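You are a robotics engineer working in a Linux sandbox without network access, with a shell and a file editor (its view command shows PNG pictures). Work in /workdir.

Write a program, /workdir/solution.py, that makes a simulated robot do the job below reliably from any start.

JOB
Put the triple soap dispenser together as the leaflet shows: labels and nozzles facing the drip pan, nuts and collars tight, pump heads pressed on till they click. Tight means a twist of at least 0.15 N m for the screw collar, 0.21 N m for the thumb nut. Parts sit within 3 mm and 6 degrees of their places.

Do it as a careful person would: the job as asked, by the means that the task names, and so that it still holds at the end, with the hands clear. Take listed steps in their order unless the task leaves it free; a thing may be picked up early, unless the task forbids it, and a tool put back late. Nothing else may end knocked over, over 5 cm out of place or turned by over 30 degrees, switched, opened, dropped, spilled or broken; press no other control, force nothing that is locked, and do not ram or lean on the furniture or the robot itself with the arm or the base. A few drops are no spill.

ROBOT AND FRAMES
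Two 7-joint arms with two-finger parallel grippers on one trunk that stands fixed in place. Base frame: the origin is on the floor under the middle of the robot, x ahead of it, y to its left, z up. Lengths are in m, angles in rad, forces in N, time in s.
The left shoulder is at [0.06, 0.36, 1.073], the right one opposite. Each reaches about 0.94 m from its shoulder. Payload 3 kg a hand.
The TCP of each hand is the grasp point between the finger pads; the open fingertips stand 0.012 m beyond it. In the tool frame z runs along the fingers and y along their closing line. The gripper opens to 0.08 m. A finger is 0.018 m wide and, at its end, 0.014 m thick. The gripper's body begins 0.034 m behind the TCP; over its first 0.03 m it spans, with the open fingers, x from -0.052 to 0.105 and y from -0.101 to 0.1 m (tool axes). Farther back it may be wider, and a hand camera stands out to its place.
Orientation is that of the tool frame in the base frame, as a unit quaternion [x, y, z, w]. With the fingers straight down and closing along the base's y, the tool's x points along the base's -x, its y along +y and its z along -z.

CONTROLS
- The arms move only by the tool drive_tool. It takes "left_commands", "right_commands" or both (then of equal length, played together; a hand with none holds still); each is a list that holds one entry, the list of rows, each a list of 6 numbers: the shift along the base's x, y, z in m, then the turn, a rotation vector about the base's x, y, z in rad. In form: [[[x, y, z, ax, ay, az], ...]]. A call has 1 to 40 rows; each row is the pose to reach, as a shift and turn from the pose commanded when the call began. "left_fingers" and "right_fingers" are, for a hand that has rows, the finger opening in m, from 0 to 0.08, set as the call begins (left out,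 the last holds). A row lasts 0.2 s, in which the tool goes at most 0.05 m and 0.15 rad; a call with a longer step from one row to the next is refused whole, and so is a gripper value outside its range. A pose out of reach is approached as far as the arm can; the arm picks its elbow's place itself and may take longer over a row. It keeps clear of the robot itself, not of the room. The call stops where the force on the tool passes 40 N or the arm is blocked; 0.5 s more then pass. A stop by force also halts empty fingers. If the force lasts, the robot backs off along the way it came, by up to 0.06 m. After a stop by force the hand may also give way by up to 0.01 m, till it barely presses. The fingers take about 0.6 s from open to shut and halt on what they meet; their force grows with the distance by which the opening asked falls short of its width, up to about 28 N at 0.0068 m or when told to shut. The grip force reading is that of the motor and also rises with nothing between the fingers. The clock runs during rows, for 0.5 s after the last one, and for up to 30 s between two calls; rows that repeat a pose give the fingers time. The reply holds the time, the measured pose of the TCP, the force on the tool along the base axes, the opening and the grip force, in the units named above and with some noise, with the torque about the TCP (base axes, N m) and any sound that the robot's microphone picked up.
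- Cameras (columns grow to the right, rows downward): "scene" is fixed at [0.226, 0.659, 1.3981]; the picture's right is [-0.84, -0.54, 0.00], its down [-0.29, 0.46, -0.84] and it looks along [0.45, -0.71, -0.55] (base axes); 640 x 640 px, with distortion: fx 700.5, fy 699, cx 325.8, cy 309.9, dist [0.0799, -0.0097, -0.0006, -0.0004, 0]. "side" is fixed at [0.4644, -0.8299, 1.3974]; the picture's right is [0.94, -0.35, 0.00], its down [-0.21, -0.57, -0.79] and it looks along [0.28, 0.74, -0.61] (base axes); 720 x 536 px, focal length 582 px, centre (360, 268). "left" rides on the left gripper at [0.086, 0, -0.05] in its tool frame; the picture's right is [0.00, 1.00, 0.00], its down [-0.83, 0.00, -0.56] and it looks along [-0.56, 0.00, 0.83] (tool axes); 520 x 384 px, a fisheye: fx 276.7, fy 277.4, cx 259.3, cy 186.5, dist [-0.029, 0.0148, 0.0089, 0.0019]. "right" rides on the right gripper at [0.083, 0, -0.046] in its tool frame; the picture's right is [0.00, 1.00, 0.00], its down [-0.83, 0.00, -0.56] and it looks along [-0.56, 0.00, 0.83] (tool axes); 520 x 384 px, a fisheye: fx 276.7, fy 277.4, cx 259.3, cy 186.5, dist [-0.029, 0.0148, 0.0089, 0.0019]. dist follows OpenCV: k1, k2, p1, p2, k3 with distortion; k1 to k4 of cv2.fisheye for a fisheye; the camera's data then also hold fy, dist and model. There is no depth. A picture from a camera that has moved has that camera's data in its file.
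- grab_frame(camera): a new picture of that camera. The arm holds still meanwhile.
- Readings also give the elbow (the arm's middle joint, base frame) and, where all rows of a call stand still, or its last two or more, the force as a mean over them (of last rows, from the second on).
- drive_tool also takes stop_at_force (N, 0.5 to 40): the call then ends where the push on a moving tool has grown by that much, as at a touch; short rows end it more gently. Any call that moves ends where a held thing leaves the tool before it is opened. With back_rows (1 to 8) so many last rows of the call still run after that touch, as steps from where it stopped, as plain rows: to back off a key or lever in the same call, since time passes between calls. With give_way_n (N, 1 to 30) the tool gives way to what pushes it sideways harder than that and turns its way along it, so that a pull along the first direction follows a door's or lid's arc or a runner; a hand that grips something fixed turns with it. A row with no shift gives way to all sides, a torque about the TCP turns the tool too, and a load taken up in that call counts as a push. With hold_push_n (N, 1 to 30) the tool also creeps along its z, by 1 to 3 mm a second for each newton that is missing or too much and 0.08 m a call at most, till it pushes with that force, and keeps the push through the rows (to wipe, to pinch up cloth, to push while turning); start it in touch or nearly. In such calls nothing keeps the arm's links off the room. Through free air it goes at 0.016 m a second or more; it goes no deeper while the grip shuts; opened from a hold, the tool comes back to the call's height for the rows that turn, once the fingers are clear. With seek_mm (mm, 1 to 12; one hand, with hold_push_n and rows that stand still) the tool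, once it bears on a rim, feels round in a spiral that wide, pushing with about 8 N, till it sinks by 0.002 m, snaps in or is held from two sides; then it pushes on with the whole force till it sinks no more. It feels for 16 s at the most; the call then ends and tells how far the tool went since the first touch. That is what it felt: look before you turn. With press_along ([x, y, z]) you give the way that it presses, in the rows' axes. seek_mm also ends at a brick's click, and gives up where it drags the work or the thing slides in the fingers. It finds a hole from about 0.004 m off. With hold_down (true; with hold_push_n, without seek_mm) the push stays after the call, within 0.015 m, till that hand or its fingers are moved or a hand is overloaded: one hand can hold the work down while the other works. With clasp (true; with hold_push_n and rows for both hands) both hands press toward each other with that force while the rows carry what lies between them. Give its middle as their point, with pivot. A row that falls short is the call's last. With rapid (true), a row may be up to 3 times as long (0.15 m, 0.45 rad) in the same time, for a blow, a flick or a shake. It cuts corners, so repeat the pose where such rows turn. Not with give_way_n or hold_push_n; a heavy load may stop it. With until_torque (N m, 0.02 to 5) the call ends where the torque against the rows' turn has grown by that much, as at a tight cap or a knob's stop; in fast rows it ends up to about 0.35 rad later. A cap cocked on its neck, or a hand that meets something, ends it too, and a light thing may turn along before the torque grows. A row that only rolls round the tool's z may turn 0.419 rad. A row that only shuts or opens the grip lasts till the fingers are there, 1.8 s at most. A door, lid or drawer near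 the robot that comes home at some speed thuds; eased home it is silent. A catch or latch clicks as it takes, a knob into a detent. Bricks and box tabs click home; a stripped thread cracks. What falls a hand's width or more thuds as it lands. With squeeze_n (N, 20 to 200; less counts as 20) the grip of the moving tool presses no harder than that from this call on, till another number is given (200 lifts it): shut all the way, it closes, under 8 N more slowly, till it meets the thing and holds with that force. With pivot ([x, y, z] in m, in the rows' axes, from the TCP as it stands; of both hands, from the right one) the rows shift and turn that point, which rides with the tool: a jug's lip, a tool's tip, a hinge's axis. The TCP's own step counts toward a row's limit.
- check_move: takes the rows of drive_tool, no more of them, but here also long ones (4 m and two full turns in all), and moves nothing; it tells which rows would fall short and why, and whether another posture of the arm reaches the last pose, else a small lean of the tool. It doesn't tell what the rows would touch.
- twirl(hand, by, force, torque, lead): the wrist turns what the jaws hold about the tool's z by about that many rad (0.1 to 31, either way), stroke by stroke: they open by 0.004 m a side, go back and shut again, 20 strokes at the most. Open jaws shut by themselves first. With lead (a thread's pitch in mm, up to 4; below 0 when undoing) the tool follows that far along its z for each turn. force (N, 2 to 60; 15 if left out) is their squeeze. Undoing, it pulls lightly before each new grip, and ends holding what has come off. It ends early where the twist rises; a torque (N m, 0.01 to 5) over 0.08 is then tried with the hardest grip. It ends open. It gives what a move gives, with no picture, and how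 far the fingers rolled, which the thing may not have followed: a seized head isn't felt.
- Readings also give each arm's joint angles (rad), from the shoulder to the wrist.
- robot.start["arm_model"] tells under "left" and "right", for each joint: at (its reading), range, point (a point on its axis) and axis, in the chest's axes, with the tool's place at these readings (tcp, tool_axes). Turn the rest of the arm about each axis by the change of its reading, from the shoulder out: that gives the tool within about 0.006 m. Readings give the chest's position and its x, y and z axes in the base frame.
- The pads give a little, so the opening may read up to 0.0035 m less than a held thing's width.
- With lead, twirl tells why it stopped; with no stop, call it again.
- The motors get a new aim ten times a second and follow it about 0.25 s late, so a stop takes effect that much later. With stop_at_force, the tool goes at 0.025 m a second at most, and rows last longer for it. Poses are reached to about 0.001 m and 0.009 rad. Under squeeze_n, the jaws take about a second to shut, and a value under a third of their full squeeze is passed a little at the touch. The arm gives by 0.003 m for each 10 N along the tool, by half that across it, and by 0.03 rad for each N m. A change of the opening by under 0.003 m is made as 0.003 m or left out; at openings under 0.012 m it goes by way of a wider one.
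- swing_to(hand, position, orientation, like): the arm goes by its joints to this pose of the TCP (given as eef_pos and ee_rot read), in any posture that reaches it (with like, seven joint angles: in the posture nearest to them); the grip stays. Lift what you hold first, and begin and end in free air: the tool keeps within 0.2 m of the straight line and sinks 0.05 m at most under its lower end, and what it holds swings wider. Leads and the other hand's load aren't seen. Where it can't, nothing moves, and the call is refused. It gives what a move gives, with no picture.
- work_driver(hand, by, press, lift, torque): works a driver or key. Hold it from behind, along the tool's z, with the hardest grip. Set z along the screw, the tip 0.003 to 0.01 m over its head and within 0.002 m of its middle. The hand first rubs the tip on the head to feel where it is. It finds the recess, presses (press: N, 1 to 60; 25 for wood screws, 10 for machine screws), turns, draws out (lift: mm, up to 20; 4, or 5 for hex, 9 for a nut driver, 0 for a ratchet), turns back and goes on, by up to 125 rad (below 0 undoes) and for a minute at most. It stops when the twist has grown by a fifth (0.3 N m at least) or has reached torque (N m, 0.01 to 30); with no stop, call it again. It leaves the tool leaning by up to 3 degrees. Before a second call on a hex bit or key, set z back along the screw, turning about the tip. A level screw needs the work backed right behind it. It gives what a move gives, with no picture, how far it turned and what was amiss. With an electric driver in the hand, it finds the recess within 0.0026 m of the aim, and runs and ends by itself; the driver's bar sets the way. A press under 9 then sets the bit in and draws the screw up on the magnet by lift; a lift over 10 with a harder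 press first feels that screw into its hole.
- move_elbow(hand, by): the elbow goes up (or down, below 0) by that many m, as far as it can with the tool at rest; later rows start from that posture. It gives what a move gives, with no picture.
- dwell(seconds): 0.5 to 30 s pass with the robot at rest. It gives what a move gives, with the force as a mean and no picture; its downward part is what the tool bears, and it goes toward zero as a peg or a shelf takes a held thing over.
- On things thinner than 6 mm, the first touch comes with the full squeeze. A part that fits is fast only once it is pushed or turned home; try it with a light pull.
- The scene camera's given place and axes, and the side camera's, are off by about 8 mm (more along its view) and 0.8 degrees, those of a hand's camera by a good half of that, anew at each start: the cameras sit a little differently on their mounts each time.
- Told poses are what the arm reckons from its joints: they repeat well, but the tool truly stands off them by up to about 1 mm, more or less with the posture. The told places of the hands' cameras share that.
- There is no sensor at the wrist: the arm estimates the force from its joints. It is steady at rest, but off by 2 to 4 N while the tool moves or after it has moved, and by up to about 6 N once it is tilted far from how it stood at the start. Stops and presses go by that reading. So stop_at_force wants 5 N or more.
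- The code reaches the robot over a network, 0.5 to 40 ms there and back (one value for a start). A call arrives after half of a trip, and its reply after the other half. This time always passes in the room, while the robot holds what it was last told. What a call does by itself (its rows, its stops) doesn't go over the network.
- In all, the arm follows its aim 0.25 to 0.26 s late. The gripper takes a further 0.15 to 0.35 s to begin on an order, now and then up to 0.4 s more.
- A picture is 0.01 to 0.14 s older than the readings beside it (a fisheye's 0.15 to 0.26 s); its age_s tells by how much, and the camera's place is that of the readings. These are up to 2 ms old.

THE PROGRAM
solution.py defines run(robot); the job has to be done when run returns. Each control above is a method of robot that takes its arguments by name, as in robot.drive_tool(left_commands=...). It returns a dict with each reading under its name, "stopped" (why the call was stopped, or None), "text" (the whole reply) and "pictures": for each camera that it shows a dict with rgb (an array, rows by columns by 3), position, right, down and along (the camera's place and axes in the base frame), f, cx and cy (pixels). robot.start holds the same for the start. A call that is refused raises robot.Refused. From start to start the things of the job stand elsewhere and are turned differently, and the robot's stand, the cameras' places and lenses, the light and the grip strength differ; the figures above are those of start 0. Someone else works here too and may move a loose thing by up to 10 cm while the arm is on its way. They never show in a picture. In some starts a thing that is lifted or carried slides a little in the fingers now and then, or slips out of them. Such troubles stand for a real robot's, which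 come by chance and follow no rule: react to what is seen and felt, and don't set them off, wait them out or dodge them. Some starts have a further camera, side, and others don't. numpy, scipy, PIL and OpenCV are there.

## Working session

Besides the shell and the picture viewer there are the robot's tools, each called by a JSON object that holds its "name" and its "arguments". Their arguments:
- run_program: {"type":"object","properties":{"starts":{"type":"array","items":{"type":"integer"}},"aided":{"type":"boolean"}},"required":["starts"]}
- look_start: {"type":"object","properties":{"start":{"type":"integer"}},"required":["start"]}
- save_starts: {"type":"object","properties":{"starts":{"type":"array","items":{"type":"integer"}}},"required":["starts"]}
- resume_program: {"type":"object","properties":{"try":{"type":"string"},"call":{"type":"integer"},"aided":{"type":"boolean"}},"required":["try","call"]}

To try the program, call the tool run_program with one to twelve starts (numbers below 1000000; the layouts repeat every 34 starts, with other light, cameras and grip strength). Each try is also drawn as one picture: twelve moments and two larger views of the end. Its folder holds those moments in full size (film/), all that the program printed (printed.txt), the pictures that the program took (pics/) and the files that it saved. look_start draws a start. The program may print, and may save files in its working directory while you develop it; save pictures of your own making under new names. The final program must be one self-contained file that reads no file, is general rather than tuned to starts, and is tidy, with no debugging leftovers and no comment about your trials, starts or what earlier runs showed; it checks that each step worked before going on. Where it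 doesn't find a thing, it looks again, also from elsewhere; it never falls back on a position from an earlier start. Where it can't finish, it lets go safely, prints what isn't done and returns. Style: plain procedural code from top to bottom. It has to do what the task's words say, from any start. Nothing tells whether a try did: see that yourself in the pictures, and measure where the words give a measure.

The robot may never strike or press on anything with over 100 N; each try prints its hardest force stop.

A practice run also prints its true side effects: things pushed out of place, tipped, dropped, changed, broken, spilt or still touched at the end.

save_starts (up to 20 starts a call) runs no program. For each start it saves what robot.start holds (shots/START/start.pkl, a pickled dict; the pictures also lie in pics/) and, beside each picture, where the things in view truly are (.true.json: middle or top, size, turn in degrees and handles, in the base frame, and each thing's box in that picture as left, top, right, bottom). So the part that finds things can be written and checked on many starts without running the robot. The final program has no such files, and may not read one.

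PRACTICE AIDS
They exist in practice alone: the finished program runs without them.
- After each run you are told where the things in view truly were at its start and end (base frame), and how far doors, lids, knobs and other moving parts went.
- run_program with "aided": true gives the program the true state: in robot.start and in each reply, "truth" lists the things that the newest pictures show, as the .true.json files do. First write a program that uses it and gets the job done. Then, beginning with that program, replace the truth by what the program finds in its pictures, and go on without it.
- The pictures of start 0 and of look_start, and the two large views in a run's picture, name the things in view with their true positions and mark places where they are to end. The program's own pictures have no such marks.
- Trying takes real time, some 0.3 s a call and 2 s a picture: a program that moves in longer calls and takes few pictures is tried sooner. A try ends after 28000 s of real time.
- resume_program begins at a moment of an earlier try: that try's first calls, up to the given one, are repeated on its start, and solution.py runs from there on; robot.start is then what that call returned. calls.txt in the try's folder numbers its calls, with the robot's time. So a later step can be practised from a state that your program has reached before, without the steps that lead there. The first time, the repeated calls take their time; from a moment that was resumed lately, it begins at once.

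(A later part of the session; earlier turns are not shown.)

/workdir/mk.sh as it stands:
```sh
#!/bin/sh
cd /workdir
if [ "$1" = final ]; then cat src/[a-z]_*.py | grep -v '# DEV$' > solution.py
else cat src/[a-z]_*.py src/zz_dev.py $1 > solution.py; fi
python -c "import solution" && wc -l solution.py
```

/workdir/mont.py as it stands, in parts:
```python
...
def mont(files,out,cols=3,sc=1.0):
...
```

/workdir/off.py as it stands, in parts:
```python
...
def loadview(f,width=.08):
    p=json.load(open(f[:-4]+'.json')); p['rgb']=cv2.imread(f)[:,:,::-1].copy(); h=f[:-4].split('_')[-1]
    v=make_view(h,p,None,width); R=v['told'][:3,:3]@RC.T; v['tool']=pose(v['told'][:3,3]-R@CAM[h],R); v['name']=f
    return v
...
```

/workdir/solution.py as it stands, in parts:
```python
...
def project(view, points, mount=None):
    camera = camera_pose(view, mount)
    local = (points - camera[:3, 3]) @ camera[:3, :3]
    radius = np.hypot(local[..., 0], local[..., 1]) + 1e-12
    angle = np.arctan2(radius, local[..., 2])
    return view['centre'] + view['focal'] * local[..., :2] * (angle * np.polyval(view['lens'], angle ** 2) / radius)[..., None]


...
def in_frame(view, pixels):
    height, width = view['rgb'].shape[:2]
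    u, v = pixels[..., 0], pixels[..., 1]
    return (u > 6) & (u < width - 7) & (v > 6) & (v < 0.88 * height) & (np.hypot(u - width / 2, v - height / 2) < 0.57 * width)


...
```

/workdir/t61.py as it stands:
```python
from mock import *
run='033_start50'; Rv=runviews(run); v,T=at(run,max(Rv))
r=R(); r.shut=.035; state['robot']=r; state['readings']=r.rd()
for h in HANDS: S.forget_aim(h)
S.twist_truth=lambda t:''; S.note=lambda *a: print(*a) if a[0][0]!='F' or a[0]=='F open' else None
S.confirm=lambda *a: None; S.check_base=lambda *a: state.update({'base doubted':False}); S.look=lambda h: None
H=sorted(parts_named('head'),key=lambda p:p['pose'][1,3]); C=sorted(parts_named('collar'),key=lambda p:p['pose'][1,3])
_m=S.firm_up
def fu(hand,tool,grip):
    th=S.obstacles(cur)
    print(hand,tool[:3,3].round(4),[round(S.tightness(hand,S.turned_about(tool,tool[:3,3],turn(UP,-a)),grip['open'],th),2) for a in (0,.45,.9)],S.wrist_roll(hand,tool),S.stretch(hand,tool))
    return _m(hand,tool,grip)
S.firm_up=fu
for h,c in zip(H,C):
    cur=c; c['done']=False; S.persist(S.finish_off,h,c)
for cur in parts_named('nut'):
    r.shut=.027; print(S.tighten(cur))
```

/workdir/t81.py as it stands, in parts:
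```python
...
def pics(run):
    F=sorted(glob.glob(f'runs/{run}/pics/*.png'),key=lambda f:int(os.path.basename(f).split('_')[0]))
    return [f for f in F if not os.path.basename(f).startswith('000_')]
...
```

```bash
cd /workdir; pgrep -af t10; cat v/all_a.txt v/all_b.txt | grep -c "^=="; cat v/all_a.txt v/all_b.txt | grep -c "FAIL\|Error"; cat v/all_a.txt | tr '|' '\n' | grep -E "s:.*s:|FAIL|CLEAR|:[3-9]\."; python t61.py | tail -1; ./mk.sh final && rm -rf v/src_040 && cp -r src v/src_040 && cp solution.py v/final_040.py; awk 'length>130{print FNR": "length}' solution.py; grep -n "note(\|DEV\|truth" solution.py; diff solution.py v/final_039.py | grep -c '^[<>]'
```

```text
17
0
True
2107 solution.py
36
```

```bash
cd /workdir && wc -c v/all_a.txt v/all_b.txt; (timeout 400 python -u t10.py $(seq 0 4 33) > v/all_a.txt 2>&1 &); timeout 400 python -u t10.py $(seq 2 4 33) > v/all_c.txt 2>&1; while pgrep -f t10.py >/dev/null; do sleep 3; done; cat v/all_[abc].txt | grep -c "^=="; cat v/all_[abc].txt | grep -o "head [^|]*|" | wc -l; cat v/all_[ac].txt | tr '|' '\n' | grep -E "s:.*s:|FAIL|Error|CLEAR|:[3-9]\."
```

```text
   0 v/all_a.txt
5867 v/all_b.txt
5867 total
34
102
 cond l0>0s:4.1 l55>35s:2.5 r0>0:0.0 
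 cond l0>0s:3.0 l56>35:2.0 
 body l0>0s:4.2 l33>57s:2.7 r0>0:0.0 
 cond l0>0s:3.4 l36>57:2.4 (4s)
 sham l36>57s:3.3 l0>0:0.0 (3s)
 sham l33>57s:3.0 l0>0:0.0 
 head l35>35s:3.1 r0>0:0.2 (18s)
 sham l36>57s:3.9 l0>0:0.0 
 sham l0>0s:4.1 l33>57s:2.6 l0>0:0.0 (4s)
```

{"name": "run_program", "arguments": {"starts": [252,253,254,255,256,257,258,259,260,261,262,263]}}

```text
start 252: the program ran to its end; ended at 2244 s after 1100 calls; force stops 0; side effects: none; picture: runs/040_start252/film.png
truly, at the start (base frame, m): shampoo flask middle [0.819, 0.459, 0.764], turned 78.0 degrees; dip tube pump middle [0.654, -0.223, 0.818], turned -90.0 degrees; conditioner flask middle [0.731, 0.24, 0.807], turned 179.0 degrees; dip tube pump middle [0.72, -0.223, 0.818], turned -90.0 degrees; body wash flask middle [0.707, 0.43, 0.798], turned 26.0 degrees; dip tube pump middle [0.786, -0.223, 0.818], turned -90.0 degrees; lock bar middle [0.848, 0.0, 0.764], turned -90.0 degrees; drip pan middle [0.556, 0.187, 0.757], turned -96.0 degrees; drip grate middle [0.605, -0.114, 0.773], turned -90.0 degrees; screw collar middle [0.814, 0.246, 0.757], turned -118.0 degrees; pump head middle [0.64, -0.35, 0.759], turned 120.0 degrees; screw collar middle [0.72, 0.358, 0.757], turned -113.0 degrees; pump head middle [0.723, -0.268, 0.759], turned -93.0 degrees; screw collar middle [0.766, 0.303, 0.757], turned 3.0 degrees; pump head middle [0.81, -0.29, 0.759], turned -90.0 degrees; thumb nut middle [0.738, -0.327, 0.757], turned 5.0 degrees
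truly, at the end (base frame, m): shampoo flask middle [0.766, 0.07, 0.819], turned -92.0 degrees; dip tube pump middle [0.766, 0.07, 0.842], turned -163.0 degrees; conditioner flask middle [0.765, 0.001, 0.819], turned -91.0 degrees; dip tube pump middle [0.765, 0.001, 0.842], turned -76.0 degrees; body wash flask middle [0.765, -0.07, 0.819], turned -91.0 degrees; dip tube pump middle [0.765, -0.071, 0.842], turned 124.0 degrees; lock bar middle [0.766, -0.001, 0.856], turned 90.0 degrees; drip pan middle [0.705, 0.0, 0.77], turned -90.0 degrees; drip grate middle [0.703, 0.002, 0.779], turned -90.0 degrees; screw collar middle [0.765, -0.07, 0.873], turned -134.0 degrees; pump head middle [0.745, 0.07, 0.905], turned -91.0 degrees; screw collar middle [0.766, 0.07, 0.873], turned -134.0 degrees; pump head middle [0.745, -0.07, 0.905], turned -93.0 degrees; screw collar middle [0.765, 0.001, 0.873], turned -126.0 degrees; pump head middle [0.745, 0.002, 0.905], turned -92.0 degrees; thumb nut middle [0.765, -0.13, 0.868], turned -111.0 degrees

start 253: the program ran to its end; ended at 2005 s after 966 calls; force stops 0; side effects: none; picture: runs/040_start253/film.png
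truly, at the start (base frame, m): shampoo flask middle [0.763, 0.227, 0.807], turned 133.0 degrees; dip tube pump middle [0.654, -0.223, 0.818], turned -90.0 degrees; conditioner flask middle [0.635, 0.225, 0.807], turned -96.0 degrees; dip tube pump middle [0.72, -0.223, 0.818], turned -90.0 degrees; body wash flask middle [0.774, 0.442, 0.764], turned -129.0 degrees; dip tube pump middle [0.786, -0.223, 0.818], turned -90.0 degrees; lock bar middle [0.848, 0.0, 0.764], turned -90.0 degrees; drip pan middle [0.605, 0.1, 0.758], turned -90.0 degrees; drip grate middle [0.605, -0.114, 0.773], turned -90.0 degrees; screw collar middle [0.668, 0.285, 0.757], turned -91.0 degrees; pump head middle [0.627, -0.356, 0.759], turned -158.0 degrees; screw collar middle [0.74, 0.315, 0.757], turned -90.0 degrees; pump head middle [0.712, -0.29, 0.759], turned -53.0 degrees; screw collar middle [0.82, 0.315, 0.757], turned -90.0 degrees; pump head middle [0.832, -0.268, 0.759], turned 4.0 degrees; thumb nut middle [0.714, -0.369, 0.757], turned -30.0 degrees
truly, at the end (base frame, m): shampoo flask middle [0.765, 0.07, 0.819], turned -91.0 degrees; dip tube pump middle [0.765, 0.069, 0.842], turned 152.0 degrees; conditioner flask middle [0.765, 0.0, 0.819], turned -91.0 degrees; dip tube pump middle [0.765, 0.001, 0.842], turned -165.0 degrees; body wash flask middle [0.765, -0.07, 0.819], turned -91.0 degrees; dip tube pump middle [0.765, -0.071, 0.842], turned -154.0 degrees; lock bar middle [0.765, -0.001, 0.856], turned 90.0 degrees; drip pan middle [0.703, 0.0, 0.77], turned -90.0 degrees; drip grate middle [0.703, 0.0, 0.779], turned -90.0 degrees; screw collar middle [0.765, 0.0, 0.873], turned 174.0 degrees; pump head middle [0.744, 0.07, 0.905], turned -93.0 degrees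; screw collar middle [0.765, 0.07, 0.873], turned 87.0 degrees; pump head middle [0.745, 0.001, 0.905], turned -91.0 degrees; screw collar middle [0.765, -0.07, 0.873], turned -103.0 degrees; pump head middle [0.745, -0.07, 0.905], turned -93.0 degrees; thumb nut middle [0.765, -0.13, 0.868], turned -72.0 degrees

start 254: the program ran to its end; ended at 2229 s after 1104 calls; force stops 0; side effects: none; picture: runs/040_start254/film.png
truly, at the start (base frame, m): shampoo flask middle [0.837, 0.513, 0.798], turned 175.0 degrees; dip tube pump middle [0.654, -0.123, 0.818], turned -90.0 degrees; conditioner flask middle [0.635, 0.325, 0.807], turned -96.0 degrees; dip tube pump middle [0.72, -0.123, 0.818], turned -90.0 degrees; body wash flask middle [0.72, 0.339, 0.807], turned -108.0 degrees; dip tube pump middle [0.786, -0.123, 0.818], turned -90.0 degrees; lock bar middle [0.848, 0.1, 0.764], turned -90.0 degrees; drip pan middle [0.55, 0.224, 0.755], turned -90.0 degrees; drip grate middle [0.605, -0.014, 0.773], turned -90.0 degrees; screw collar middle [0.637, 0.401, 0.757], turned 46.0 degrees; pump head middle [0.63, -0.19, 0.759], turned -90.0 degrees; screw collar middle [0.83, 0.363, 0.757], turned -142.0 degrees; pump head middle [0.641, -0.261, 0.759], turned -52.0 degrees; screw collar middle [0.66, 0.464, 0.757], turned -72.0 degrees; pump head middle [0.794, -0.189, 0.759], turned 64.0 degrees; thumb nut middle [0.708, -0.191, 0.757], turned -117.0 degrees
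truly, at the end (base frame, m): shampoo flask middle [0.763, 0.17, 0.819], turned -91.0 degrees; dip tube pump middle [0.764, 0.17, 0.842], turned -179.0 degrees; conditioner flask middle [0.763, 0.1, 0.819], turned -91.0 degrees; dip tube pump middle [0.764, 0.1, 0.842], turned 160.0 degrees; body wash flask middle [0.764, 0.03, 0.819], turned -91.0 degrees; dip tube pump middle [0.765, 0.03, 0.842], turned -125.0 degrees; lock bar middle [0.764, 0.101, 0.856], turned 90.0 degrees; drip pan middle [0.701, 0.099, 0.77], turned -90.0 degrees; drip grate middle [0.702, 0.099, 0.779], turned -90.0 degrees; screw collar middle [0.764, 0.03, 0.873], turned -47.0 degrees; pump head middle [0.744, 0.101, 0.905], turned -92.0 degrees; screw collar middle [0.763, 0.17, 0.873], turned -156.0 degrees; pump head middle [0.744, 0.17, 0.905], turned -90.0 degrees; screw collar middle [0.763, 0.1, 0.873], turned -159.0 degrees; pump head middle [0.744, 0.03, 0.905], turned -89.0 degrees; thumb nut middle [0.763, 0.23, 0.868], turned -162.0 degrees

start 255: the program ran to its end; ended at 1963 s after 964 calls; force stops 0; side effects: none; picture: runs/040_start255/film.png
truly, at the start (base frame, m): shampoo flask middle [0.746, 0.458, 0.764], turned 2.0 degrees; dip tube pump middle [0.654, -0.223, 0.818], turned -90.0 degrees; conditioner flask middle [0.635, 0.225, 0.807], turned -96.0 degrees; dip tube pump middle [0.72, -0.223, 0.818], turned -90.0 degrees; body wash flask middle [0.754, 0.225, 0.807], turned 117.0 degrees; dip tube pump middle [0.786, -0.223, 0.818], turned -90.0 degrees; lock bar middle [0.848, 0.0, 0.764], turned -90.0 degrees; drip pan middle [0.605, 0.1, 0.758], turned -90.0 degrees; drip grate middle [0.605, -0.114, 0.773], turned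 -90.0 degrees; screw collar middle [0.652, 0.295, 0.757], turned 110.0 degrees; pump head middle [0.63, -0.29, 0.759], turned -90.0 degrees; screw collar middle [0.664, 0.369, 0.757], turned -41.0 degrees; pump head middle [0.834, -0.272, 0.759], turned 21.0 degrees; screw collar middle [0.82, 0.315, 0.757], turned -90.0 degrees; pump head middle [0.659, -0.361, 0.759], turned -106.0 degrees; thumb nut middle [0.81, -0.358, 0.758], turned 123.0 degrees
truly, at the end (base frame, m): shampoo flask middle [0.765, 0.07, 0.819], turned -92.0 degrees; dip tube pump middle [0.765, 0.069, 0.842], turned -21.0 degrees; conditioner flask middle [0.764, 0.0, 0.819], turned -91.0 degrees; dip tube pump middle [0.764, -0.001, 0.842], turned 56.0 degrees; body wash flask middle [0.764, -0.07, 0.819], turned -91.0 degrees; dip tube pump middle [0.765, -0.07, 0.842], turned -165.0 degrees; lock bar middle [0.764, -0.001, 0.856], turned 90.0 degrees; drip pan middle [0.704, 0.001, 0.77], turned -90.0 degrees; drip grate middle [0.704, 0.001, 0.779], turned -90.0 degrees; screw collar middle [0.764, 0.0, 0.873], turned 14.0 degrees; pump head middle [0.744, 0.0, 0.905], turned -92.0 degrees; screw collar middle [0.765, 0.07, 0.873], turned -124.0 degrees; pump head middle [0.745, -0.07, 0.905], turned -91.0 degrees; screw collar middle [0.764, -0.07, 0.873], turned 160.0 degrees; pump head middle [0.745, 0.07, 0.905], turned -93.0 degrees; thumb nut middle [0.764, -0.13, 0.868], turned -89.0 degrees

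start 256: the program ran to its end; ended at 2245 s after 1102 calls; force stops 0; side effects: none; picture: runs/040_start256/film.png
truly, at the start (base frame, m): shampoo flask middle [0.8, 0.222, 0.807], turned 150.0 degrees; dip tube pump middle [0.654, -0.223, 0.818], turned -90.0 degrees; conditioner flask middle [0.691, 0.226, 0.807], turned 72.0 degrees; dip tube pump middle [0.72, -0.223, 0.818], turned -90.0 degrees; body wash flask middle [0.786, 0.443, 0.764], turned -154.0 degrees; dip tube pump middle [0.786, -0.223, 0.818], turned -90.0 degrees; lock bar middle [0.848, 0.0, 0.764], turned -90.0 degrees; drip pan middle [0.605, 0.1, 0.758], turned -90.0 degrees; drip grate middle [0.605, -0.114, 0.773], turned -90.0 degrees; screw collar middle [0.66, 0.315, 0.757], turned -90.0 degrees; pump head middle [0.633, -0.282, 0.759], turned -44.0 degrees; screw collar middle [0.685, 0.369, 0.757], turned 64.0 degrees; pump head middle [0.72, -0.29, 0.759], turned -90.0 degrees; screw collar middle [0.727, 0.294, 0.757], turned 95.0 degrees; pump head middle [0.824, -0.29, 0.759], turned -63.0 degrees; thumb nut middle [0.674, -0.346, 0.757], turned -127.0 degrees
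truly, at the end (base frame, m): shampoo flask middle [0.765, 0.069, 0.819], turned -91.0 degrees; dip tube pump middle [0.765, 0.07, 0.842], turned 161.0 degrees; conditioner flask middle [0.765, -0.001, 0.819], turned -91.0 degrees; dip tube pump middle [0.764, 0.0, 0.842], turned -139.0 degrees; body wash flask middle [0.764, -0.07, 0.819], turned -91.0 degrees; dip tube pump middle [0.765, -0.07, 0.842], turned -176.0 degrees; lock bar middle [0.765, 0.0, 0.856], turned 90.0 degrees; drip pan middle [0.701, -0.001, 0.77], turned -90.0 degrees; drip grate middle [0.701, 0.0, 0.779], turned -90.0 degrees; screw collar middle [0.765, 0.069, 0.873], turned -109.0 degrees; pump head middle [0.744, -0.07, 0.905], turned -91.0 degrees; screw collar middle [0.764, -0.07, 0.873], turned 125.0 degrees; pump head middle [0.745, 0.07, 0.905], turned -90.0 degrees; screw collar middle [0.765, -0.001, 0.873], turned -13.0 degrees; pump head middle [0.744, 0.0, 0.905], turned -92.0 degrees; thumb nut middle [0.764, -0.13, 0.868], turned -40.0 degrees

start 257: the program ran to its end; ended at 2374 s after 1232 calls; force stops 0; side effects: none; picture: runs/040_start257/film.png
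truly, at the start (base frame, m): shampoo flask middle [0.8, 0.424, 0.807], turned 5.0 degrees; dip tube pump middle [0.654, -0.173, 0.818], turned -90.0 degrees; conditioner flask middle [0.61, 0.491, 0.764], turned 73.0 degrees; dip tube pump middle [0.72, -0.173, 0.818], turned -90.0 degrees; body wash flask middle [0.728, 0.275, 0.807], turned -87.0 degrees; dip tube pump middle [0.786, -0.173, 0.818], turned -90.0 degrees; lock bar middle [0.848, 0.05, 0.764], turned -90.0 degrees; drip pan middle [0.605, 0.15, 0.758], turned -90.0 degrees; drip grate middle [0.605, -0.064, 0.773], turned -90.0 degrees; screw collar middle [0.643, 0.341, 0.757], turned -62.0 degrees; pump head middle [0.63, -0.24, 0.759], turned -90.0 degrees; screw collar middle [0.738, 0.396, 0.757], turned -74.0 degrees; pump head middle [0.778, -0.323, 0.759], turned 4.0 degrees; screw collar middle [0.834, 0.342, 0.757], turned 140.0 degrees; pump head middle [0.81, -0.24, 0.759], turned -90.0 degrees; thumb nut middle [0.674, -0.294, 0.757], turned -177.0 degrees
truly, at the end (base frame, m): shampoo flask middle [0.765, 0.12, 0.819], turned -91.0 degrees; dip tube pump middle [0.764, 0.12, 0.842], turned 37.0 degrees; conditioner flask middle [0.764, 0.05, 0.819], turned -92.0 degrees; dip tube pump middle [0.764, 0.051, 0.842], turned -15.0 degrees; body wash flask middle [0.764, -0.019, 0.819], turned -91.0 degrees; dip tube pump middle [0.764, -0.02, 0.842], turned 136.0 degrees; lock bar middle [0.763, 0.051, 0.856], turned -90.0 degrees; drip pan middle [0.703, 0.052, 0.77], turned -90.0 degrees; drip grate middle [0.704, 0.051, 0.779], turned -90.0 degrees; screw collar middle [0.764, 0.05, 0.873], turned -179.0 degrees; pump head middle [0.744, 0.052, 0.905], turned -93.0 degrees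; screw collar middle [0.765, 0.12, 0.873], turned -92.0 degrees; pump head middle [0.744, 0.12, 0.905], turned -90.0 degrees; screw collar middle [0.764, -0.019, 0.873], turned 77.0 degrees; pump head middle [0.744, -0.019, 0.905], turned -92.0 degrees; thumb nut middle [0.764, -0.079, 0.868], turned -113.0 degrees

start 258: the program ran to its end; ended at 1948 s after 938 calls; force stops 0; side effects: none; picture: runs/040_start258/film.png
truly, at the start (base frame, m): shampoo flask middle [0.864, 0.147, 0.807], turned 59.0 degrees; dip tube pump middle [0.654, -0.323, 0.818], turned -90.0 degrees; conditioner flask middle [0.635, 0.125, 0.807], turned -96.0 degrees; dip tube pump middle [0.72, -0.323, 0.818], turned -90.0 degrees; body wash flask middle [0.718, 0.089, 0.807], turned 178.0 degrees; dip tube pump middle [0.786, -0.323, 0.818], turned -90.0 degrees; lock bar middle [0.848, -0.1, 0.764], turned -90.0 degrees; drip pan middle [0.605, 0.0, 0.758], turned -90.0 degrees; drip grate middle [0.605, -0.214, 0.773], turned -90.0 degrees; screw collar middle [0.824, 0.266, 0.757], turned -10.0 degrees; pump head middle [0.63, -0.39, 0.759], turned -90.0 degrees; screw collar middle [0.643, 0.2, 0.757], turned -156.0 degrees; pump head middle [0.72, -0.39, 0.759], turned -90.0 degrees; screw collar middle [0.753, 0.24, 0.757], turned -112.0 degrees; pump head middle [0.793, -0.382, 0.759], turned 167.0 degrees; thumb nut middle [0.678, -0.464, 0.757], turned -178.0 degrees
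truly, at the end (base frame, m): shampoo flask middle [0.764, -0.03, 0.819], turned -91.0 degrees; dip tube pump middle [0.765, -0.03, 0.842], turned 141.0 degrees; conditioner flask middle [0.764, -0.1, 0.819], turned -91.0 degrees; dip tube pump middle [0.763, -0.101, 0.842], turned 118.0 degrees; body wash flask middle [0.764, -0.171, 0.819], turned -91.0 degrees; dip tube pump middle [0.764, -0.171, 0.842], turned -159.0 degrees; lock bar middle [0.764, -0.1, 0.856], turned 90.0 degrees; drip pan middle [0.702, -0.1, 0.77], turned -90.0 degrees; drip grate middle [0.703, -0.1, 0.779], turned 90.0 degrees; screw collar middle [0.764, -0.1, 0.873], turned -110.0 degrees; pump head middle [0.744, -0.17, 0.905], turned -91.0 degrees; screw collar middle [0.764, -0.171, 0.873], turned 164.0 degrees; pump head middle [0.743, -0.1, 0.905], turned -92.0 degrees; screw collar middle [0.764, -0.03, 0.873], turned -136.0 degrees; pump head middle [0.745, -0.029, 0.905], turned -92.0 degrees; thumb nut middle [0.764, 0.03, 0.868], turned -124.0 degrees

start 259: the program ran to its end; ended at 2025 s after 1005 calls; force stops 0; side effects: none; picture: runs/040_start259/film.png
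truly, at the start (base frame, m): shampoo flask middle [0.781, 0.351, 0.798], turned -91.0 degrees; dip tube pump middle [0.654, -0.323, 0.818], turned -90.0 degrees; conditioner flask middle [0.635, 0.125, 0.807], turned -96.0 degrees; dip tube pump middle [0.72, -0.323, 0.818], turned -90.0 degrees; body wash flask middle [0.745, 0.108, 0.807], turned 126.0 degrees; dip tube pump middle [0.786, -0.323, 0.818], turned -90.0 degrees; lock bar middle [0.848, -0.1, 0.764], turned -90.0 degrees; drip pan middle [0.605, 0.0, 0.758], turned -90.0 degrees; drip grate middle [0.605, -0.214, 0.773], turned -90.0 degrees; screw collar middle [0.69, 0.238, 0.757], turned -116.0 degrees; pump head middle [0.63, -0.39, 0.759], turned -90.0 degrees; screw collar middle [0.816, 0.202, 0.757], turned -69.0 degrees; pump head middle [0.72, -0.39, 0.759], turned -90.0 degrees; screw collar middle [0.789, 0.268, 0.757], turned 19.0 degrees; pump head middle [0.81, -0.39, 0.759], turned -90.0 degrees; thumb nut middle [0.775, -0.441, 0.757], turned 39.0 degrees
truly, at the end (base frame, m): shampoo flask middle [0.764, -0.03, 0.819], turned -91.0 degrees; dip tube pump middle [0.764, -0.03, 0.842], turned 122.0 degrees; conditioner flask middle [0.764, -0.1, 0.819], turned -91.0 degrees; dip tube pump middle [0.765, -0.1, 0.842], turned -166.0 degrees; body wash flask middle [0.765, -0.17, 0.819], turned -90.0 degrees; dip tube pump middle [0.765, -0.171, 0.842], turned 118.0 degrees; lock bar middle [0.765, -0.101, 0.856], turned 90.0 degrees; drip pan middle [0.703, -0.1, 0.77], turned -90.0 degrees; drip grate middle [0.703, -0.1, 0.779], turned 90.0 degrees; screw collar middle [0.764, -0.03, 0.873], turned 61.0 degrees; pump head middle [0.745, -0.171, 0.905], turned -92.0 degrees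; screw collar middle [0.764, -0.1, 0.873], turned -162.0 degrees; pump head middle [0.744, -0.029, 0.905], turned -92.0 degrees; screw collar middle [0.765, -0.17, 0.873], turned -97.0 degrees; pump head middle [0.745, -0.099, 0.905], turned -92.0 degrees; thumb nut middle [0.765, -0.23, 0.868], turned 62.0 degrees

start 260: the program ran to its end; ended at 1987 s after 988 calls; force stops 0; side effects: none; picture: runs/040_start260/film.png
truly, at the start (base frame, m): shampoo flask middle [0.857, 0.271, 0.807], turned 130.0 degrees; dip tube pump middle [0.654, -0.223, 0.818], turned -90.0 degrees; conditioner flask middle [0.635, 0.225, 0.807], turned -96.0 degrees; dip tube pump middle [0.72, -0.223, 0.818], turned -90.0 degrees; body wash flask middle [0.728, 0.225, 0.807], turned -87.0 degrees; dip tube pump middle [0.786, -0.223, 0.818], turned -90.0 degrees; lock bar middle [0.848, 0.0, 0.764], turned -90.0 degrees; drip pan middle [0.605, 0.1, 0.758], turned -90.0 degrees; drip grate middle [0.605, -0.114, 0.773], turned -90.0 degrees; screw collar middle [0.747, 0.369, 0.757], turned 13.0 degrees; pump head middle [0.63, -0.29, 0.759], turned -90.0 degrees; screw collar middle [0.675, 0.319, 0.757], turned -169.0 degrees; pump head middle [0.72, -0.29, 0.759], turned -90.0 degrees; screw collar middle [0.815, 0.363, 0.757], turned -73.0 degrees; pump head middle [0.81, -0.29, 0.759], turned -90.0 degrees; thumb nut middle [0.692, -0.34, 0.757], turned 149.0 degrees
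truly, at the end (base frame, m): shampoo flask middle [0.765, 0.069, 0.819], turned -91.0 degrees; dip tube pump middle [0.765, 0.069, 0.842], turned 165.0 degrees; conditioner flask middle [0.764, -0.001, 0.819], turned -91.0 degrees; dip tube pump middle [0.763, -0.001, 0.842], turned -141.0 degrees; body wash flask middle [0.763, -0.072, 0.819], turned -90.0 degrees; dip tube pump middle [0.763, -0.072, 0.842], turned -168.0 degrees; lock bar middle [0.765, -0.001, 0.856], turned -90.0 degrees; drip pan middle [0.703, 0.0, 0.77], turned -91.0 degrees; drip grate middle [0.703, 0.001, 0.779], turned -90.0 degrees; screw collar middle [0.764, -0.001, 0.873], turned -41.0 degrees; pump head middle [0.743, 0.0, 0.905], turned -92.0 degrees; screw collar middle [0.765, 0.069, 0.873], turned 26.0 degrees; pump head middle [0.743, -0.072, 0.905], turned -89.0 degrees; screw collar middle [0.763, -0.072, 0.873], turned -168.0 degrees; pump head middle [0.745, 0.07, 0.905], turned -92.0 degrees; thumb nut middle [0.765, 0.129, 0.868], turned 51.0 degrees

start 261: the program ran to its end; ended at 1994 s after 981 calls; force stops 0; side effects: none; picture: runs/040_start261/film.png
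truly, at the start (base frame, m): shampoo flask middle [0.832, 0.442, 0.764], turned -9.0 degrees; dip tube pump middle [0.654, -0.223, 0.818], turned -90.0 degrees; conditioner flask middle [0.635, 0.225, 0.807], turned -96.0 degrees; dip tube pump middle [0.72, -0.223, 0.818], turned -90.0 degrees; body wash flask middle [0.728, 0.225, 0.807], turned -87.0 degrees; dip tube pump middle [0.786, -0.223, 0.818], turned -90.0 degrees; lock bar middle [0.848, 0.0, 0.764], turned -90.0 degrees; drip pan middle [0.605, 0.1, 0.758], turned -90.0 degrees; drip grate middle [0.605, -0.114, 0.773], turned -90.0 degrees; screw collar middle [0.66, 0.315, 0.757], turned -90.0 degrees; pump head middle [0.652, -0.329, 0.759], turned -74.0 degrees; screw collar middle [0.755, 0.329, 0.757], turned -89.0 degrees; pump head middle [0.732, -0.287, 0.759], turned -12.0 degrees; screw collar middle [0.689, 0.369, 0.757], turned -22.0 degrees; pump head middle [0.81, -0.29, 0.759], turned -90.0 degrees; thumb nut middle [0.717, -0.372, 0.757], turned 130.0 degrees
truly, at the end (base frame, m): shampoo flask middle [0.765, 0.07, 0.819], turned -91.0 degrees; dip tube pump middle [0.766, 0.07, 0.842], turned 132.0 degrees; conditioner flask middle [0.765, 0.0, 0.819], turned -91.0 degrees; dip tube pump middle [0.766, 0.0, 0.842], turned -5.0 degrees; body wash flask middle [0.765, -0.07, 0.819], turned -91.0 degrees; dip tube pump middle [0.766, -0.069, 0.842], turned 117.0 degrees; lock bar middle [0.766, -0.001, 0.856], turned 90.0 degrees; drip pan middle [0.704, 0.0, 0.77], turned -90.0 degrees; drip grate middle [0.704, 0.0, 0.779], turned -90.0 degrees; screw collar middle [0.765, -0.07, 0.873], turned 7.0 degrees; pump head middle [0.746, 0.071, 0.905], turned -93.0 degrees;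 screw collar middle [0.765, 0.07, 0.873], turned -169.0 degrees; pump head middle [0.745, -0.069, 0.905], turned -90.0 degrees; screw collar middle [0.765, 0.0, 0.873], turned 5.0 degrees; pump head middle [0.746, 0.002, 0.905], turned -93.0 degrees; thumb nut middle [0.765, -0.13, 0.868], turned 67.0 degrees

start 262: the program ran to its end; ended at 2279 s after 1109 calls; force stops 0; side effects: none; picture: runs/040_start262/film.png
truly, at the start (base frame, m): shampoo flask middle [0.86, 0.161, 0.807], turned 162.0 degrees; dip tube pump middle [0.654, -0.273, 0.818], turned -90.0 degrees; conditioner flask middle [0.74, 0.15, 0.807], turned -78.0 degrees; dip tube pump middle [0.72, -0.273, 0.818], turned -90.0 degrees; body wash flask middle [0.671, 0.397, 0.764], turned -111.0 degrees; dip tube pump middle [0.786, -0.273, 0.818], turned -90.0 degrees; lock bar middle [0.848, -0.05, 0.764], turned -90.0 degrees; drip pan middle [0.605, 0.05, 0.758], turned -90.0 degrees; drip grate middle [0.605, -0.164, 0.773], turned -90.0 degrees; screw collar middle [0.66, 0.265, 0.757], turned -90.0 degrees; pump head middle [0.642, -0.328, 0.759], turned 68.0 degrees; screw collar middle [0.808, 0.315, 0.757], turned 92.0 degrees; pump head middle [0.732, -0.329, 0.759], turned 101.0 degrees; screw collar middle [0.81, 0.233, 0.757], turned 23.0 degrees; pump head middle [0.834, -0.376, 0.757], turned 1.0 degrees; thumb nut middle [0.667, -0.379, 0.757], turned -83.0 degrees
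truly, at the end (base frame, m): shampoo flask middle [0.756, 0.021, 0.819], turned -88.0 degrees; dip tube pump middle [0.757, 0.021, 0.842], turned 180.0 degrees; conditioner flask middle [0.758, -0.049, 0.819], turned -89.0 degrees; dip tube pump middle [0.759, -0.048, 0.842], turned -160.0 degrees; body wash flask middle [0.761, -0.118, 0.819], turned -89.0 degrees; dip tube pump middle [0.761, -0.118, 0.842], turned -157.0 degrees; lock bar middle [0.759, -0.049, 0.856], turned 92.0 degrees; drip pan middle [0.697, -0.05, 0.77], turned -88.0 degrees; drip grate middle [0.696, -0.05, 0.779], turned -88.0 degrees; screw collar middle [0.756, 0.021, 0.873], turned 171.0 degrees; pump head middle [0.741, -0.119, 0.905], turned -88.0 degrees; screw collar middle [0.758, -0.049, 0.873], turned 132.0 degrees; pump head middle [0.739, -0.049, 0.905], turned -88.0 degrees; screw collar middle [0.761, -0.118, 0.873], turned -79.0 degrees; pump head middle [0.737, 0.02, 0.905], turned -88.0 degrees; thumb nut middle [0.753, 0.082, 0.868], turned -4.0 degrees

start 263: the program ran to its end; ended at 2082 s after 1032 calls; force stops 0; side effects: none; picture: runs/040_start263/film.png
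truly, at the start (base frame, m): shampoo flask middle [0.737, 0.195, 0.807], turned -13.0 degrees; dip tube pump middle [0.654, -0.223, 0.818], turned -90.0 degrees; conditioner flask middle [0.698, 0.417, 0.801], turned 151.0 degrees; dip tube pump middle [0.72, -0.223, 0.818], turned -90.0 degrees; body wash flask middle [0.83, 0.464, 0.798], turned -142.0 degrees; dip tube pump middle [0.786, -0.223, 0.818], turned -90.0 degrees; lock bar middle [0.848, 0.0, 0.764], turned -90.0 degrees; drip pan middle [0.558, 0.219, 0.758], turned 86.0 degrees; drip grate middle [0.605, -0.114, 0.773], turned -90.0 degrees; screw collar middle [0.719, 0.263, 0.757], turned 29.0 degrees; pump head middle [0.657, -0.359, 0.759], turned 174.0 degrees; screw collar middle [0.76, 0.356, 0.757], turned -176.0 degrees; pump head middle [0.72, -0.29, 0.759], turned -90.0 degrees; screw collar middle [0.82, 0.294, 0.757], turned -90.0 degrees; pump head middle [0.81, -0.29, 0.759], turned -90.0 degrees; thumb nut middle [0.777, -0.359, 0.757], turned 56.0 degrees
truly, at the end (base frame, m): shampoo flask middle [0.763, 0.069, 0.819], turned -91.0 degrees; dip tube pump middle [0.764, 0.069, 0.842], turned 160.0 degrees; conditioner flask middle [0.762, 0.0, 0.819], turned -91.0 degrees; dip tube pump middle [0.763, -0.001, 0.842], turned -143.0 degrees; body wash flask middle [0.761, -0.071, 0.819], turned -91.0 degrees; dip tube pump middle [0.761, -0.07, 0.842], turned 118.0 degrees; lock bar middle [0.762, -0.001, 0.856], turned 90.0 degrees; drip pan middle [0.7, 0.0, 0.77], turned 90.0 degrees; drip grate middle [0.699, 0.001, 0.779], turned -90.0 degrees; screw collar middle [0.762, 0.0, 0.873], turned -67.0 degrees; pump head middle [0.743, 0.069, 0.905], turned -90.0 degrees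; screw collar middle [0.763, 0.069, 0.873], turned 33.0 degrees; pump head middle [0.743, 0.0, 0.905], turned -92.0 degrees; screw collar middle [0.761, -0.071, 0.873], turned -78.0 degrees; pump head middle [0.741, -0.069, 0.905], turned -92.0 degrees; thumb nut middle [0.761, -0.131, 0.868], turned -12.0 degrees
```

```bash
cd /workdir; cmp solution.py runs/040_start252/solution.py && echo same; wc -c runs/040_start*/printed.txt | tail -1; ls runs/040_start262/film; cat > t88.py <<'EOF'
from t81 import *
ims=[]
for s in range(252,264):
    run=f'040_start{s}'; y0={3:-.2,0:-.1,7:-.1,8:-.1,20:-.1,21:-.1,30:-.1,11:-.05,24:-.05,31:-.05,4:.05,19:.05,29:.05,16:.1}.get(s%34,0)
    best=None
    for f in pics(run)[-6:]:
        v=loadview(f); P=np.array([(.765,y0+y,z) for y in (-.15,.15) for z in (.86,.9)]+[(.69,y0+y,.76) for y in (-.12,.12)]); uv=project(v,P)
        sc=in_frame(v,uv).sum()+1e-3*np.linalg.norm(uv[0]-uv[2])
        if best is None or sc>best[0]: best=(sc,f)
    a=cv2.imread(best[1]); cv2.putText(a,str(s),(6,24),0,.8,(0,0,255),2); ims.append(a)
mont(ims,'v/o.png',3)
EOF
python t88.py
```

```text
same
0 total
00_0s.png
01_63s.png
02_126s.png
03_197s.png
04_309s.png
05_476s.png
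06_758s.png
07_937s.png
08_1218s.png
09_1501s.png
10_1864s.png
11_2279s.png
```

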